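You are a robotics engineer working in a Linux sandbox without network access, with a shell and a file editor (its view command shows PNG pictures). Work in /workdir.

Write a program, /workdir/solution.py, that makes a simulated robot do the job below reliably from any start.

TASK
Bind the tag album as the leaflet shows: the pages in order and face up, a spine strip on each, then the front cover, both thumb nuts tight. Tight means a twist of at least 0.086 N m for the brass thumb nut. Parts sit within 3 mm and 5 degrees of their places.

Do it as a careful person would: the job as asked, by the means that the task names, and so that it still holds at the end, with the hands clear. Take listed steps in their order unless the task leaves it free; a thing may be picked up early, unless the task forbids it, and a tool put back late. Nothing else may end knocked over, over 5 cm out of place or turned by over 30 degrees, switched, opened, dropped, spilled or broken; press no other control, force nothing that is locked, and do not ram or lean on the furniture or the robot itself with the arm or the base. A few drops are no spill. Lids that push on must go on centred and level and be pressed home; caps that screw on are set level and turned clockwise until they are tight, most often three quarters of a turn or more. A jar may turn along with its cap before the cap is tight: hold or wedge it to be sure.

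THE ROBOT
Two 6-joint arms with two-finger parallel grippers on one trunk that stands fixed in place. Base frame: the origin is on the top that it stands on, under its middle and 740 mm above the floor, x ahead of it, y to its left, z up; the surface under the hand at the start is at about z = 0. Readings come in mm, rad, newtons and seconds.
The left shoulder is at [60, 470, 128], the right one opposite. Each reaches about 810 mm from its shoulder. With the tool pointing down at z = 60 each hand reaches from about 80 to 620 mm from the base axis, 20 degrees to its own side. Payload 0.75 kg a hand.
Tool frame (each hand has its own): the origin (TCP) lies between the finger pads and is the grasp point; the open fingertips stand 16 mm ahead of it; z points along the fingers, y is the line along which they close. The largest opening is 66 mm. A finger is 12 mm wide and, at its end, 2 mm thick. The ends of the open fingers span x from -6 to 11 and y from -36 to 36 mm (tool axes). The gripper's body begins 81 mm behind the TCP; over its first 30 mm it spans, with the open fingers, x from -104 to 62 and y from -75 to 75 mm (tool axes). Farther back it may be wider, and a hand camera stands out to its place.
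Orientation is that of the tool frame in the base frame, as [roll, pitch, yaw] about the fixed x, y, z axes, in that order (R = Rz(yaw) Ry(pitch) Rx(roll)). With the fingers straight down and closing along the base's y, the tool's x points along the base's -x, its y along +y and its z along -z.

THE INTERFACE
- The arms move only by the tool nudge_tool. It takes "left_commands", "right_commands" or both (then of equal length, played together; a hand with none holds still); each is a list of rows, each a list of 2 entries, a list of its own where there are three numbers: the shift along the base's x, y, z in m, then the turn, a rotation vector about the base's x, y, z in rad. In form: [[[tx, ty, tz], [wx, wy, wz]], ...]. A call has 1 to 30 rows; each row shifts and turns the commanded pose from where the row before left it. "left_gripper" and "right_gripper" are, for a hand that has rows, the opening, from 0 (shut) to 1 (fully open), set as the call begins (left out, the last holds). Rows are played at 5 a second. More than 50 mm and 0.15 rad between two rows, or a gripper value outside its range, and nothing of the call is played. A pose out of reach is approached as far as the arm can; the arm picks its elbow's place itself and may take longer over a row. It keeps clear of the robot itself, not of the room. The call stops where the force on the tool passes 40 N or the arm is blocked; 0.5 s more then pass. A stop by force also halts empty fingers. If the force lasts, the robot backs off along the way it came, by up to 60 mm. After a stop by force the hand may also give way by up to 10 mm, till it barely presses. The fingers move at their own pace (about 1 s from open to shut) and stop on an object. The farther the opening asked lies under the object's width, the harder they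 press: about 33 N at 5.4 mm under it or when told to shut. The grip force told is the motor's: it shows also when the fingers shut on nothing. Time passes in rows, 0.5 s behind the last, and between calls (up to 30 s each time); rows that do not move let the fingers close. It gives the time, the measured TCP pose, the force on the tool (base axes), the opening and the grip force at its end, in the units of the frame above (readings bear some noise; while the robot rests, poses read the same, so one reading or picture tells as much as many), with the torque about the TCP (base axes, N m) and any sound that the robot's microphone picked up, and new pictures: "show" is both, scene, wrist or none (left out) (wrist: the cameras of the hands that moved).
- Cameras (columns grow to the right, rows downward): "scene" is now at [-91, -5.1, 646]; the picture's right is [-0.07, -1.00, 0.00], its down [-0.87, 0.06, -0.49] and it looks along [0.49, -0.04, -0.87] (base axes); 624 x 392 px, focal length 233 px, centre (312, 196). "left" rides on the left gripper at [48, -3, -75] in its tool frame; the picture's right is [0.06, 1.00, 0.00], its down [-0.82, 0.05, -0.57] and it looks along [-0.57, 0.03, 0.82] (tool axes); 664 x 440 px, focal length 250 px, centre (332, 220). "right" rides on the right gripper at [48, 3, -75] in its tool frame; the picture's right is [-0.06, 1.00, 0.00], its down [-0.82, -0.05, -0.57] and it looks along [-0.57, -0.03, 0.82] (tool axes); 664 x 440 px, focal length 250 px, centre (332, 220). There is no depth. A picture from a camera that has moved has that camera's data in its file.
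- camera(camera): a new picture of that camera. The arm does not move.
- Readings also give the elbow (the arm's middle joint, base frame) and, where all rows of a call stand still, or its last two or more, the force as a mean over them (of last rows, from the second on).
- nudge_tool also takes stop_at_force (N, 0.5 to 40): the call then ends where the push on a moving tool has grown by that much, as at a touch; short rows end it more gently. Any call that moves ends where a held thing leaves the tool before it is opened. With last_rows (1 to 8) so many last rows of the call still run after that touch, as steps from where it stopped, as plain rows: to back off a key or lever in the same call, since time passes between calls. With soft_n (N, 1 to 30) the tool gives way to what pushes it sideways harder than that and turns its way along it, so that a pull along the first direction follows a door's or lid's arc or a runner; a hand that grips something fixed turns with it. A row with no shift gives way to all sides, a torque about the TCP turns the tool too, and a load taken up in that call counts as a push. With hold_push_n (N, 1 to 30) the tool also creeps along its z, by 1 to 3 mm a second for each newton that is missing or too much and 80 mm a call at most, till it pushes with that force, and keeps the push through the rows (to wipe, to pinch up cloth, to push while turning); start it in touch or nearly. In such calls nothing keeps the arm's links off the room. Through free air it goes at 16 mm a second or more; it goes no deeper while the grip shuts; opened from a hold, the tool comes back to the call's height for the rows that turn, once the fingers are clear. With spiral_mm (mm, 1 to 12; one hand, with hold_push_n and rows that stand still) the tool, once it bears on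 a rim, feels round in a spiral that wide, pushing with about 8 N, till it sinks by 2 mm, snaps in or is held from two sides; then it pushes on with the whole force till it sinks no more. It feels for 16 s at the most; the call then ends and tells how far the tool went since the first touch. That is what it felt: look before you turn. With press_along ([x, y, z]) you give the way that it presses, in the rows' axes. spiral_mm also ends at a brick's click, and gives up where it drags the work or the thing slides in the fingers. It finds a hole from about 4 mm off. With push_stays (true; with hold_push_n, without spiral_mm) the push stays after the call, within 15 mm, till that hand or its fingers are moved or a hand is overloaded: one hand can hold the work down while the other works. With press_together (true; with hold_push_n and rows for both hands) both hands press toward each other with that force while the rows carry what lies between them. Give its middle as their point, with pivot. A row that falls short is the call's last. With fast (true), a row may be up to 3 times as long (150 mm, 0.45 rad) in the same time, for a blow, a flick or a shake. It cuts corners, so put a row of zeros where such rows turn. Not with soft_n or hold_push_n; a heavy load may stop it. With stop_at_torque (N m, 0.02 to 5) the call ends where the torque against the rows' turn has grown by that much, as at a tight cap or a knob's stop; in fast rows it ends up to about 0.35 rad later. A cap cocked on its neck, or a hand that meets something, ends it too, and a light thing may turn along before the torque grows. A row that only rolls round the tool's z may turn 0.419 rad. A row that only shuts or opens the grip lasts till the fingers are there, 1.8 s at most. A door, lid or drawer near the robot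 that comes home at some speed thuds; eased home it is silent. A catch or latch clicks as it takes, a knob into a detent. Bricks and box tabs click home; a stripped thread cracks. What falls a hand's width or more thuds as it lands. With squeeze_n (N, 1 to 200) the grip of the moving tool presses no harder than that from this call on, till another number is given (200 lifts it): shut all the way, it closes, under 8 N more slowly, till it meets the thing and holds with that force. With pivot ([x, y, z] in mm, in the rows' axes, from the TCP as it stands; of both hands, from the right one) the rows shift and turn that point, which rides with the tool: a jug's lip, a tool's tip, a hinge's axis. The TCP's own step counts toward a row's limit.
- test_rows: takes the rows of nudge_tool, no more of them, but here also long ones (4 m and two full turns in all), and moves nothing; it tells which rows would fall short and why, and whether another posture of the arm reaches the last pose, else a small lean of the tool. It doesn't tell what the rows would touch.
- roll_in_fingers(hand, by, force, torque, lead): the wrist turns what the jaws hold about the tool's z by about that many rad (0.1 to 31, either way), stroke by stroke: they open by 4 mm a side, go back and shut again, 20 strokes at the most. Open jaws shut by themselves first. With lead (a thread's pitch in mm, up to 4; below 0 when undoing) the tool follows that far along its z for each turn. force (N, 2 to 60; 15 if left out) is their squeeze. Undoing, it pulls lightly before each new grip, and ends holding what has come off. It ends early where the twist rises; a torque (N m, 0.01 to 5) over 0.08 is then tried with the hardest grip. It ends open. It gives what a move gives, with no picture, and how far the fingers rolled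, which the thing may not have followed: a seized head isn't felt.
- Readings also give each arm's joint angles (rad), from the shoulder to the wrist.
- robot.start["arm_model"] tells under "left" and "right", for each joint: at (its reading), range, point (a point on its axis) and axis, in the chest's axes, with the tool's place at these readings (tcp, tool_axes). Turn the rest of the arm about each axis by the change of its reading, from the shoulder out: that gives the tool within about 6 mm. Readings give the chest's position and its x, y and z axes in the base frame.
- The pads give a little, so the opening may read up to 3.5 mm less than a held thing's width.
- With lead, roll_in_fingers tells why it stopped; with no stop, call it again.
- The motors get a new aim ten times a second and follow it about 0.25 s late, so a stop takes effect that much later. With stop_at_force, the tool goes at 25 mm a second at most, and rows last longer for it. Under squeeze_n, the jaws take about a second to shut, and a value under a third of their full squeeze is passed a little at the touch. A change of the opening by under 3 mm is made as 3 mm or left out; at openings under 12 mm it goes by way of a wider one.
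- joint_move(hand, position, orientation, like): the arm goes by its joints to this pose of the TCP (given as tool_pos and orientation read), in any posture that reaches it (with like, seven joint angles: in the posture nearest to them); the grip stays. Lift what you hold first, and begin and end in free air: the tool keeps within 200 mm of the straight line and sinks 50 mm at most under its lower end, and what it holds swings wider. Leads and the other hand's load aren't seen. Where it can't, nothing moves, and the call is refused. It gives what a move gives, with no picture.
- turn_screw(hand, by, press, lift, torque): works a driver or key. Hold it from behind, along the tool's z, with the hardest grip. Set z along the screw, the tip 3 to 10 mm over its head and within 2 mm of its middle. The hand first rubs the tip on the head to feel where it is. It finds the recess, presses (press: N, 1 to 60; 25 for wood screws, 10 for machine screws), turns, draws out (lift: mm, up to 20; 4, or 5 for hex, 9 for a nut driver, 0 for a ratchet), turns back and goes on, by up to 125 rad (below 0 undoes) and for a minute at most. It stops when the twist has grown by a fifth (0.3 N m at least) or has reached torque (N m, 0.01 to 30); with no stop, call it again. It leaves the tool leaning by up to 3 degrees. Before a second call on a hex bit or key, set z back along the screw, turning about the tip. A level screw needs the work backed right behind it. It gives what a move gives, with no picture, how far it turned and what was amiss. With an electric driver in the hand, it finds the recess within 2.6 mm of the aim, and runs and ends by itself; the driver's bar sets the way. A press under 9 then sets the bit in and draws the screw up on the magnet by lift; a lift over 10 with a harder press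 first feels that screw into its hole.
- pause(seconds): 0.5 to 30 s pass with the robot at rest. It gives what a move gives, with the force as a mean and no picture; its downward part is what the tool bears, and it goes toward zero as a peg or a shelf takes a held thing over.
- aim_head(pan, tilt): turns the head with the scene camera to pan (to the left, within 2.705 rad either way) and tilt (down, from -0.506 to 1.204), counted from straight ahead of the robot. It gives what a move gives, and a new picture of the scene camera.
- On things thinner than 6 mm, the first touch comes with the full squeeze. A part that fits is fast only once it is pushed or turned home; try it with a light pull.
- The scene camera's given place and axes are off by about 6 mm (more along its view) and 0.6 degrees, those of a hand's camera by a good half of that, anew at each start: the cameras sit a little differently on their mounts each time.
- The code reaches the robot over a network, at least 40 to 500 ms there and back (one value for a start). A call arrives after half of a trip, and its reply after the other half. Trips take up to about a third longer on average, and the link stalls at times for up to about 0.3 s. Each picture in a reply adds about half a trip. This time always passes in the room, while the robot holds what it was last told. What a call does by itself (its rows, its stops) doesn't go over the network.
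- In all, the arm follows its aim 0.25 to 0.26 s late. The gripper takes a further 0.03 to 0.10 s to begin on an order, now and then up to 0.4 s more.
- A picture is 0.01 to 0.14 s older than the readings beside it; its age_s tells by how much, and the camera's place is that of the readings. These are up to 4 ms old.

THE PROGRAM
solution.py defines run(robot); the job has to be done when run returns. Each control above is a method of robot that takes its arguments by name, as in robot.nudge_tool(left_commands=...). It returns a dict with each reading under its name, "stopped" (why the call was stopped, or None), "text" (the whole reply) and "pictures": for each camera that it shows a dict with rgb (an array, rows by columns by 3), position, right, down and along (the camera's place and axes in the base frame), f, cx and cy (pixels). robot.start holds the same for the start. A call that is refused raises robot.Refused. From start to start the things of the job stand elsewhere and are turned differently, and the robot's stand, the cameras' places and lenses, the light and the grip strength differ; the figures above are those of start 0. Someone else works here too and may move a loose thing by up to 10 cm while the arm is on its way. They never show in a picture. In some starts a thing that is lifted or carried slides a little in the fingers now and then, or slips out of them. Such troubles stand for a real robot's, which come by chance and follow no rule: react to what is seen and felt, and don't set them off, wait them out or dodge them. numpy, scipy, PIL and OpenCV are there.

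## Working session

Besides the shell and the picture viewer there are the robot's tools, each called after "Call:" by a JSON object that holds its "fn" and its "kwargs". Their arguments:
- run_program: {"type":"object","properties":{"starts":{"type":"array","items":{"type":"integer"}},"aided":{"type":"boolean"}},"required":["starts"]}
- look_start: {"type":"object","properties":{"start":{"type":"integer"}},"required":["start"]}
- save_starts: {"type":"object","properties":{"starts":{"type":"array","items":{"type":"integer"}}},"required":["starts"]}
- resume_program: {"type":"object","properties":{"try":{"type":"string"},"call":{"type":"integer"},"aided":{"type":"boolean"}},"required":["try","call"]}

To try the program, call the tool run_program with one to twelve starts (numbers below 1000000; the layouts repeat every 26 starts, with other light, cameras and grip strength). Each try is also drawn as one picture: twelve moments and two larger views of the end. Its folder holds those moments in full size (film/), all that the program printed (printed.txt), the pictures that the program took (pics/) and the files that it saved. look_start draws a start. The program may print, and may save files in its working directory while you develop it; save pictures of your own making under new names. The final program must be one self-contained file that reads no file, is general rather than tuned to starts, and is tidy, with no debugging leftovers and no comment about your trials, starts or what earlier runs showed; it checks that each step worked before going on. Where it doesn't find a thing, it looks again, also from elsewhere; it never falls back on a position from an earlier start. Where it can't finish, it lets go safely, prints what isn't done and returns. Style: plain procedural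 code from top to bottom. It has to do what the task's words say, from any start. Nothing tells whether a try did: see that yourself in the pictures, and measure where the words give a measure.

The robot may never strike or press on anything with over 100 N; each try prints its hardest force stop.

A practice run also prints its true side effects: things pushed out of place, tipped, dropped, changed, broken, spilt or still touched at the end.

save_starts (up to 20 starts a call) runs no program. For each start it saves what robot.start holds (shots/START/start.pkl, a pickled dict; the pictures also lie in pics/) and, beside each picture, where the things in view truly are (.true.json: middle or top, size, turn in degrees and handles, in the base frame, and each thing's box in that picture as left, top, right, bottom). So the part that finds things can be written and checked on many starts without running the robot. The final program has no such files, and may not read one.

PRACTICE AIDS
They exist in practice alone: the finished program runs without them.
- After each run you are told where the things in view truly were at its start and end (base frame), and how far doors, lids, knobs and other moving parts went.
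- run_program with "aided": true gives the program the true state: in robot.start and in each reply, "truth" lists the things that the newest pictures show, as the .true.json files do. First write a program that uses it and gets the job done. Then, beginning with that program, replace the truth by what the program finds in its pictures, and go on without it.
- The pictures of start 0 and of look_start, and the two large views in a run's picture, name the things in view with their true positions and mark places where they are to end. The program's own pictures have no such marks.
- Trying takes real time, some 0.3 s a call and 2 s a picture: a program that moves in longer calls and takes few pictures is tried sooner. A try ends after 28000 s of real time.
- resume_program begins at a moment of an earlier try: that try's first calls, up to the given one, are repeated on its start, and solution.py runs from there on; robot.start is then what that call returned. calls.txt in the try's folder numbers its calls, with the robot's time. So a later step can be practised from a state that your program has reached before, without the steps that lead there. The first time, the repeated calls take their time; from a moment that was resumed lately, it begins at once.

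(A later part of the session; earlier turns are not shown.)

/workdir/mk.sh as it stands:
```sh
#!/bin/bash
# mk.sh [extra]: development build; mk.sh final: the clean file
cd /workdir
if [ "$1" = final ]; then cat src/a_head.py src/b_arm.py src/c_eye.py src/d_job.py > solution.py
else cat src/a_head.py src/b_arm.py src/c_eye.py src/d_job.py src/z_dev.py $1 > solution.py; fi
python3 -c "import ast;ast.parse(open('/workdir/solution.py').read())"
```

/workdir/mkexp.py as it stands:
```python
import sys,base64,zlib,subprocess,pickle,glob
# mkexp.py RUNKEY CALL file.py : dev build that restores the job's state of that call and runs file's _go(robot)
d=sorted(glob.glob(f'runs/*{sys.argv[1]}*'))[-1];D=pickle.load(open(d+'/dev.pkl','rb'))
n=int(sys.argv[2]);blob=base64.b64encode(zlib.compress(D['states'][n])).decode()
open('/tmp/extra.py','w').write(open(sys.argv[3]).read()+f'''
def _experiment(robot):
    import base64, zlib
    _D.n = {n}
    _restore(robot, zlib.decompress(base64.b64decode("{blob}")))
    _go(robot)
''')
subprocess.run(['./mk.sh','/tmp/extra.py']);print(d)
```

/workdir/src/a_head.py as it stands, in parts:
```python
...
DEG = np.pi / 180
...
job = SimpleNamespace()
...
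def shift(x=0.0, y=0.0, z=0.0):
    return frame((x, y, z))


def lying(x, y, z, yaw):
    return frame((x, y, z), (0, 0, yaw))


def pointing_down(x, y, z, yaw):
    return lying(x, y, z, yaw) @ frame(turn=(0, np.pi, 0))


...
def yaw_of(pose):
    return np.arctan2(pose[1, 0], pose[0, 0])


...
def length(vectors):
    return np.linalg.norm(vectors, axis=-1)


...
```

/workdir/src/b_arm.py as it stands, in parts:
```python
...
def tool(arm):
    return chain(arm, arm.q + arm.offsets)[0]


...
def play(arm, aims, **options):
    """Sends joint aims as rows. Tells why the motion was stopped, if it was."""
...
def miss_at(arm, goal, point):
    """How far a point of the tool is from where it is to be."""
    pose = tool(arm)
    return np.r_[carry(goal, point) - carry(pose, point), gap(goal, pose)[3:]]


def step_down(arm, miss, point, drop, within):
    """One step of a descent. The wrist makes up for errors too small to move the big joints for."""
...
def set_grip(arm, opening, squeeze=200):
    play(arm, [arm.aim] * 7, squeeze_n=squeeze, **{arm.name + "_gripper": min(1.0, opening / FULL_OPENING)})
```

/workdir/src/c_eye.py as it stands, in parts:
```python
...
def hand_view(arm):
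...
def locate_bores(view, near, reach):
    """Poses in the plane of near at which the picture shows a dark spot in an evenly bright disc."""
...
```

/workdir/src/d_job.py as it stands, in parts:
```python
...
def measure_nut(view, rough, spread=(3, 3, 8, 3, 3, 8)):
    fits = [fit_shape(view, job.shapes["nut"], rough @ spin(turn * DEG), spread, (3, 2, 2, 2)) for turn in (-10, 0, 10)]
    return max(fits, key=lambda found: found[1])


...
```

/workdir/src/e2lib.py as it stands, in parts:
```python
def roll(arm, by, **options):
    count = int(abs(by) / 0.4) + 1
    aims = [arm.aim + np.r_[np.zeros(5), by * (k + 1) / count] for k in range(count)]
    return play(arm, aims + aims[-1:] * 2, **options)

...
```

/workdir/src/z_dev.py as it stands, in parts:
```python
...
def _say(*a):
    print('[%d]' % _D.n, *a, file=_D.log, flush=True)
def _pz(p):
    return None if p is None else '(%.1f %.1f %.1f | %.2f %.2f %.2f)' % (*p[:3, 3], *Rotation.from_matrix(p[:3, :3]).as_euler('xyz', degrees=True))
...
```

```bash
cd /workdir && cat > src/e4.py <<'EOF'
def regrip2(arm, squeeze, x=3.0, z=54.3):
    nut = job.nut
    roll(arm, 0.8 - arm.q[5])
    for _ in range(3):
        v = hand_view(arm)
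        nut = lying(*nut[:2, 3], 49.6, yaw_of(nut))
        nut, share = measure_nut(v, locate_bores(v, nut, 15)[0], (3, 3, 0.1, 0.5, 0.5, 8))
        yaw = yaw_of(tool(arm)) + np.pi
        yaw += (yaw_of(nut) - yaw + 15 * DEG) % (30 * DEG) - 15 * DEG
        goal = pointing_down(*nut[:2, 3], z, yaw) @ shift(x=-x)
        miss = miss_at(arm, goal, (0, 0, 8))
        _say('   miss', miss[:3], miss[3:] / DEG)
        if length(miss[:2]) < 1.2 and abs(miss[2]) < 1.2 and abs(miss[5]) < 4 * DEG: break
        for _ in range(4):
            miss = miss_at(arm, goal, (0, 0, 8))
            if length(miss[:2]) < 0.8 and abs(miss[2]) < 0.8 and abs(miss[5]) < 3 * DEG: break
            step_down(arm, miss, np.array((0, 0, 8.)), -0.7 * miss[2] * (abs(miss[2]) > 0.8), 1.0)
    job.nut = nut
    set_grip(arm, 0, squeeze)

def rel():
    t = job.reply['truth']
    b = [x for x in t if 'back' in x['name']]; n = [x for x in t if 'nut' in x['name'] and x['centre'][2] > 30]
    return (n[0]['yaw'] - b[0]['yaw'], b[0]['yaw'], b[0]['centre'], n[0]['centre']) if b and n else None

def _go(robot):
    arm, holder = job.arms[1], job.arms[0]
    turned = job.turned
    T = 0.07
    press = holder.aim.copy()
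    for k in range(14):
        regrip2(arm, 200)
        q0 = arm.q[5]
        for j in range(5):
            left = 0.5236 - (arm.q[5] - q0)
            if left < 0.06: break
            count = int(left / 0.03) + 1
            aims = [arm.aim + np.r_[np.zeros(5), left * (i + 1) / count] for i in range(count)]
            stop = play(arm, aims, stop_at_torque=T)
            r = job.reply
            _say('%.2f T %.3f' % (turned + arm.q[5] - q0, T), bool(stop), r['right_moment'], r['right_ft_force'], r['left_ft_force'], arm.opening, _pz(tool(arm)))
            if stop:
                T += 0.03
                holder.aim = holder.q + holder.sag
                play(holder, [press, press])
                _say('   repress', job.reply['left_ft_force'])
            if arm.opening < 22: break
        turned += arm.q[5] - q0
        hand_view(arm); _say('   rel', rel())
        set_grip(arm, 36, 10)
        if T > 0.7 or abs(rel()[1] + 90) > 25: break
EOF
cat src/e2lib.py src/e4.py > /tmp/e.py && python3 mkexp.py 023 642 /tmp/e.py
```

```text
runs/023_start3
```

Call:
{"fn": "resume_program", "kwargs": {"try": "023_start3", "call": 642, "aided": true}}

```text
start 3: the program ran to its end; ended at 1273 s after 151 calls; force stops 0; side effects: album front is still touched; picture: runs/026_start3/film.png
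truly, at the start (base frame, mm): album back with two posts middle [347.0, -69.0, 23.0], turned 34.0 degrees; black spine strip middle [281.0, -448.0, 16.0], turned -90.0 degrees; teal tag page middle [388.0, 90.0, 17.0], turned -90.0 degrees; black spine strip middle [323.0, -448.0, 16.0], turned -90.0 degrees; cream tag page middle [302.0, 250.0, 17.0], turned -90.0 degrees; black spine strip middle [365.0, -448.0, 16.0], turned -90.0 degrees; red tag page middle [388.0, 250.0, 17.0], turned -90.0 degrees; black spine strip middle [407.0, -448.0, 16.0], turned -90.0 degrees; blue tag page middle [302.0, 90.0, 17.0], turned -90.0 degrees; album front cover middle [386.0, -288.0, 16.0], turned -90.0 degrees; brass thumb nut middle [295.0, -256.0, 13.0], turned -90.0 degrees; brass thumb nut middle [296.0, -320.0, 13.0], turned -90.0 degrees; tag page board middle [345.0, 170.0, 7.0], turned -90.0 degrees; tag album leaflet middle [602.0, -108.0, 133.0], turned -99.0 degrees; album parts board middle [344.0, -368.0, 7.0], turned -90.0 degrees
truly, at the end (base frame, mm): album back with two posts middle [147.0, 2.0, 22.0], turned -104.0 degrees; teal tag page middle [147.0, 2.0, 12.0], turned -104.0 degrees; cream tag page middle [147.0, 3.0, 18.0], turned -104.0 degrees; red tag page middle [147.0, 2.0, 24.0], turned -103.0 degrees; blue tag page middle [147.0, 3.0, 30.0], turned -104.0 degrees; album front cover middle [147.0, 2.0, 35.0], turned -104.0 degrees; brass thumb nut middle [153.0, -43.0, 43.0], turned 85.0 degrees; brass thumb nut middle [295.0, -320.0, 13.0], turned -90.0 degrees; tag page board middle [345.0, 170.0, 7.0], turned -90.0 degrees; album parts board middle [344.0, -368.0, 7.0], turned -90.0 degrees; rumpled yellow t-shirt middle [290.0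, 474.0, 28.0], its own corners (two of the hem, then the upper outer ends) [[227.0, 492.0, 2.0], [256.0, 405.0, 2.0], [286.0, 378.0, 1.0], [246.0, 556.0, 1.0]], the middle of its top edge [389.0, 453.0, 2.0], 20% lying open; tag album leaflet middle [602.0, -108.0, 133.0], turned -99.0 degrees
```

```bash
cd /workdir && grep -v "nut \[\|nudge_tool" runs/026*/dev.txt | cut -c1-200 | head -120
```

```text
[644]    miss [ 1.21  1.4  -2.28] [-0.73  0.13  1.78]
[649]    miss [-0.33 -0.93  0.3 ] [ 0.13  0.26 -0.24]
[651] 36.11 T 0.070 False [0.33, -0.02, 0.14] [0.7, -4.9, 5.5] [-1.2, 3.0, 11.0] 23.4 (176.0 -45.1 54.0 | -179.43 -0.00 -176.21)
[652]    rel (110.0, -91.0, [153.0, -2.0, 22.0], [169.0, -44.0, 43.0])
[655]    miss [-3.55  0.06  0.21] [0.14 0.43 4.43]
[657]    miss [-0.91 -0.35  0.56] [ 0.07 -0.4   1.79]
[659] 36.62 T 0.070 False [0.27, 0.0, 0.1] [0.7, -2.1, 6.4] [-0.9, 1.8, 11.1] 23.4 (175.1 -44.9 54.0 | -179.51 -0.51 -176.50)
[660]    rel (79.0, -91.0, [152.0, -2.0, 22.0], [169.0, -44.0, 43.0])
[663]    miss [-0.63  0.91  0.29] [ 0.32 -0.56  3.95]
[665] 36.91 T 0.070 True [0.0, 0.05, -0.13] [-0.3, 1.6, 2.5] [-1.4, 1.9, 2.3] 23.4 (173.8 -44.4 54.0 | -179.77 -0.80 -167.09)
[666]    repress [-1.1, 3.5, 12.9]
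[667] 37.12 T 0.100 False [0.25, 0.06, 0.16] [0.1, -0.4, 0.9] [-0.5, 4.2, 14.1] 23.4 (174.1 -44.6 54.0 | -179.54 -0.67 -179.09)
[668]    rel (49.0, -91.0, [152.0, -2.0, 22.0], [169.0, -44.0, 43.0])
[671]    miss [ 0.72  1.39 -0.09] [ 0.53 -0.68  3.6 ]
[674]    miss [ 0.25 -0.03 -0.13] [ 0.15 -0.52  0.83]
[676] 37.27 T 0.100 True [-0.04, 0.12, -0.11] [0.9, 2.3, 2.0] [-0.7, 1.2, 1.8] 23.4 (175.2 -43.9 54.4 | -179.99 -0.45 -154.88)
[677]    repress [-1.4, -0.4, 12.6]
[678] 37.63 T 0.130 False [0.26, 0.07, 0.18] [-0.9, -2.6, 1.2] [-1.4, 2.2, 12.4] 23.4 (175.7 -44.7 54.2 | -179.74 -0.36 -175.75)
[679]    rel (20.0, -91.0, [153.0, -2.0, 22.0], [169.0, -44.0, 43.0])
[682]    miss [-0.18  0.68  0.08] [ 0.24 -0.51  4.36]
[684]    miss [-0.39  0.27 -0.23] [ 0.09 -0.44  2.16]
[686] 37.78 T 0.130 True [0.0, 0.1, -0.07] [0.4, 1.9, 1.5] [-1.6, 1.3, 2.0] 23.4 (175.6 -43.9 54.4 | 179.96 -0.30 -155.51)
[687]    repress [-0.3, 1.0, 13.3]
[688] 38.00 T 0.160 True [-0.07, 0.07, -0.16] [0.9, 1.1, 1.6] [-0.8, 1.7, 1.8] 23.4 (176.2 -44.2 54.3 | -179.91 -0.21 -168.19)
[689]    repress [-0.5, -3.2, 12.0]
[690] 38.13 T 0.190 False [0.17, 0.09, 0.18] [2.1, 1.8, 2.2] [-0.1, -0.8, 13.0] 23.4 (176.2 -44.4 54.3 | -179.84 -0.14 -175.93)
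[691]    rel (-8.0, -92.0, [154.0, -1.0, 22.0], [169.0, -44.0, 43.0])
[694]    miss [-1.24  1.93  0.01] [ 0.32 -0.09  5.54]
[697]    miss [ 0.02 -0.35 -0.19] [-0.35 -0.42  1.03]
[699] 38.24 T 0.190 True [-0.13, 0.09, -0.22] [-0.3, 2.5, 1.9] [-0.6, 0.7, 1.8] 23.4 (175.4 -43.2 54.4 | 179.59 -0.21 -150.99)
[700]    repress [-0.4, 0.3, 11.7]
[701] 38.49 T 0.220 True [-0.15, 0.06, -0.21] [0.0, 1.2, 1.6] [-0.7, 1.9, 1.2] 23.4 (175.8 -43.6 54.3 | 179.79 -0.09 -165.50)
[702]    repress [0.0, 0.1, 11.6]
[703] 38.63 T 0.250 False [0.02, -0.12, 0.19] [0.7, 0.2, 1.1] [-0.4, 2.3, 13.2] 23.4 (175.7 -44.0 54.1 | 179.84 -0.13 -173.30)
[704]    rel (-34.0, -93.0, [154.0, -1.0, 22.0], [169.0, -43.0, 43.0])
[707]    miss [-1.18  1.16  0.14] [-0.21 -0.21  8.6 ]
[709]    miss [-0.25  0.21  0.29] [-0.44 -0.46  2.98]
[711] 38.85 T 0.250 True [-0.11, 0.07, -0.12] [0.4, 1.2, 2.5] [0.3, 1.7, 1.6] 23.4 (173.2 -43.9 53.9 | 179.67 -0.34 -156.61)
[712]    repress [1.3, 2.0, 12.9]
[713] 38.90 T 0.280 True [-0.04, 0.09, -0.16] [1.3, 1.6, 3.0] [-1.1, 1.7, 2.0] 23.4 (173.5 -43.9 53.9 | 179.78 -0.24 -159.31)
[714]    repress [0.3, -4.9, 11.1]
[715] 38.95 T 0.310 True [-0.04, 0.1, -0.14] [0.6, 2.0, 2.5] [-0.5, 1.3, 2.4] 23.4 (173.3 -43.8 53.9 | 179.79 -0.06 -161.89)
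[716]    repress [1.0, -1.9, 9.8]
[717] 39.13 T 0.340 False [0.23, -0.05, 0.26] [0.1, -2.0, 2.1] [0.4, 2.2, 13.0] 23.4 (173.2 -43.9 53.8 | 179.84 0.01 -172.33)
[718]    rel (-61.0, -94.0, [153.0, 0.0, 22.0], [167.0, -43.0, 43.0])
[721]    miss [-1.08  1.28  0.34] [-0.17 -0.25  9.75]
[724]    miss [-0.13 -0.26 -0.5 ] [-0.44 -0.5   1.6 ]
[726] 39.63 T 0.340 False [0.1, 0.05, 0.23] [-0.1, -4.7, 0.8] [0.4, 1.9, 13.0] 23.7 (172.6 -43.9 54.8 | 179.81 -0.40 -169.97)
[727]    rel (-79.0, -96.0, [152.0, 0.0, 22.0], [164.0, -44.0, 43.0])
[730]    miss [-2.34 -2.37  0.05] [-0.8  -0.31 -9.45]
[735]    miss [ 0.32  0.23 -0.29] [ 0.2  -0.01 -0.86]
[737] 40.15 T 0.340 False [-0.07, 0.03, 0.24] [0.6, -0.5, 3.1] [0.0, 0.6, 12.2] 23.7 (170.6 -44.5 54.4 | -179.63 0.20 171.90)
[738]    rel (263.0, -97.0, [151.0, 1.0, 22.0], [163.0, -43.0, 43.0])
[741]    miss [-1.32 -0.58 -0.26] [-0.33 -0.01  0.89]
[744]    miss [-0.38  0.41 -0.44] [-0.04 -0.26  0.01]
[746] 40.42 T 0.340 True [-0.07, 0.03, -0.13] [-0.2, 1.5, 0.8] [0.1, 2.4, 1.3] 23.4 (166.8 -43.4 54.6 | -179.99 -0.45 -163.31)
[747]    repress [-0.8, 0.5, 13.9]
[748] 40.65 T 0.370 False [0.16, -0.08, 0.32] [0.6, -2.2, 0.0] [-0.4, 0.6, 14.0] 23.7 (166.4 -43.9 54.6 | -179.72 -0.55 -176.56)
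[749]    rel (248.0, -100.0, [149.0, 1.0, 22.0], [159.0, -43.0, 43.0])
[752]    miss [-2.69  0.73 -0.12] [ 0.18 -0.45 12.02]
[756]    miss [-0.64  0.21 -0.31] [ 0.17 -0.26  0.75]
[758] 41.15 T 0.370 False [0.13, -0.07, 0.29] [0.6, -2.1, 0.0] [-1.0, 0.4, 14.1] 23.7 (164.3 -43.0 54.6 | -179.81 -0.42 -166.18)
[759]    rel (231.0, -102.0, [148.0, 1.0, 22.0], [156.0, -43.0, 43.0])
[762]    miss [-1.04 -0.43 -0.23] [ 0.13 -0.67 -6.55]
[765]    miss [-0.5   0.47  0.19] [-0.15  0.26 -1.23]
[767] 41.66 T 0.370 False [-0.04, 0.12, 0.25] [0.8, 0.3, 6.8] [0.2, 1.7, 15.2] 23.7 (158.1 -44.2 53.9 | -179.93 0.06 176.88)
[768]    rel (217.0, -102.0, [148.0, 2.0, 22.0], [155.0, -43.0, 43.0])
[771]    miss [0.69 0.98 0.3 ] [-0.09  0.33  8.89]
[776]    miss [ 0.63 -1.06  0.06] [-0.31  0.26  0.14]
[778]    miss [ 0.02 -0.65  0.3 ] [0.02 0.3  0.  ]
[780] 41.88 T 0.370 True [-0.02, 0.14, -0.14] [0.0, 1.1, 3.2] [-1.1, 1.5, 1.6] 23.4 (161.1 -42.8 54.0 | -179.50 0.28 -150.99)
[781]    repress [0.9, -2.3, 10.0]
[782] 42.17 T 0.400 False [0.05, 0.02, 0.28] [-0.9, -0.1, 1.7] [0.6, 0.6, 12.6] 23.7 (158.9 -43.3 54.2 | -179.37 0.36 -167.68)
[783]    rel (202.0, -103.0, [148.0, 2.0, 22.0], [154.0, -43.0, 43.0])
[786]    miss [ 0.07  0.23 -0.06] [ 0.23  0.43 -8.15]
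[789]    miss [0.02 0.37 0.15] [ 0.33  0.44 -1.06]
[791] 42.68 T 0.400 False [0.03, -0.01, 0.33] [-1.8, -1.6, -0.4] [1.0, 0.8, 12.2] 23.7 (156.7 -43.4 54.1 | -179.45 0.25 176.77)
[792]    rel (189.0, -104.0, [147.0, 2.0, 22.0], [153.0, -43.0, 43.0])
```

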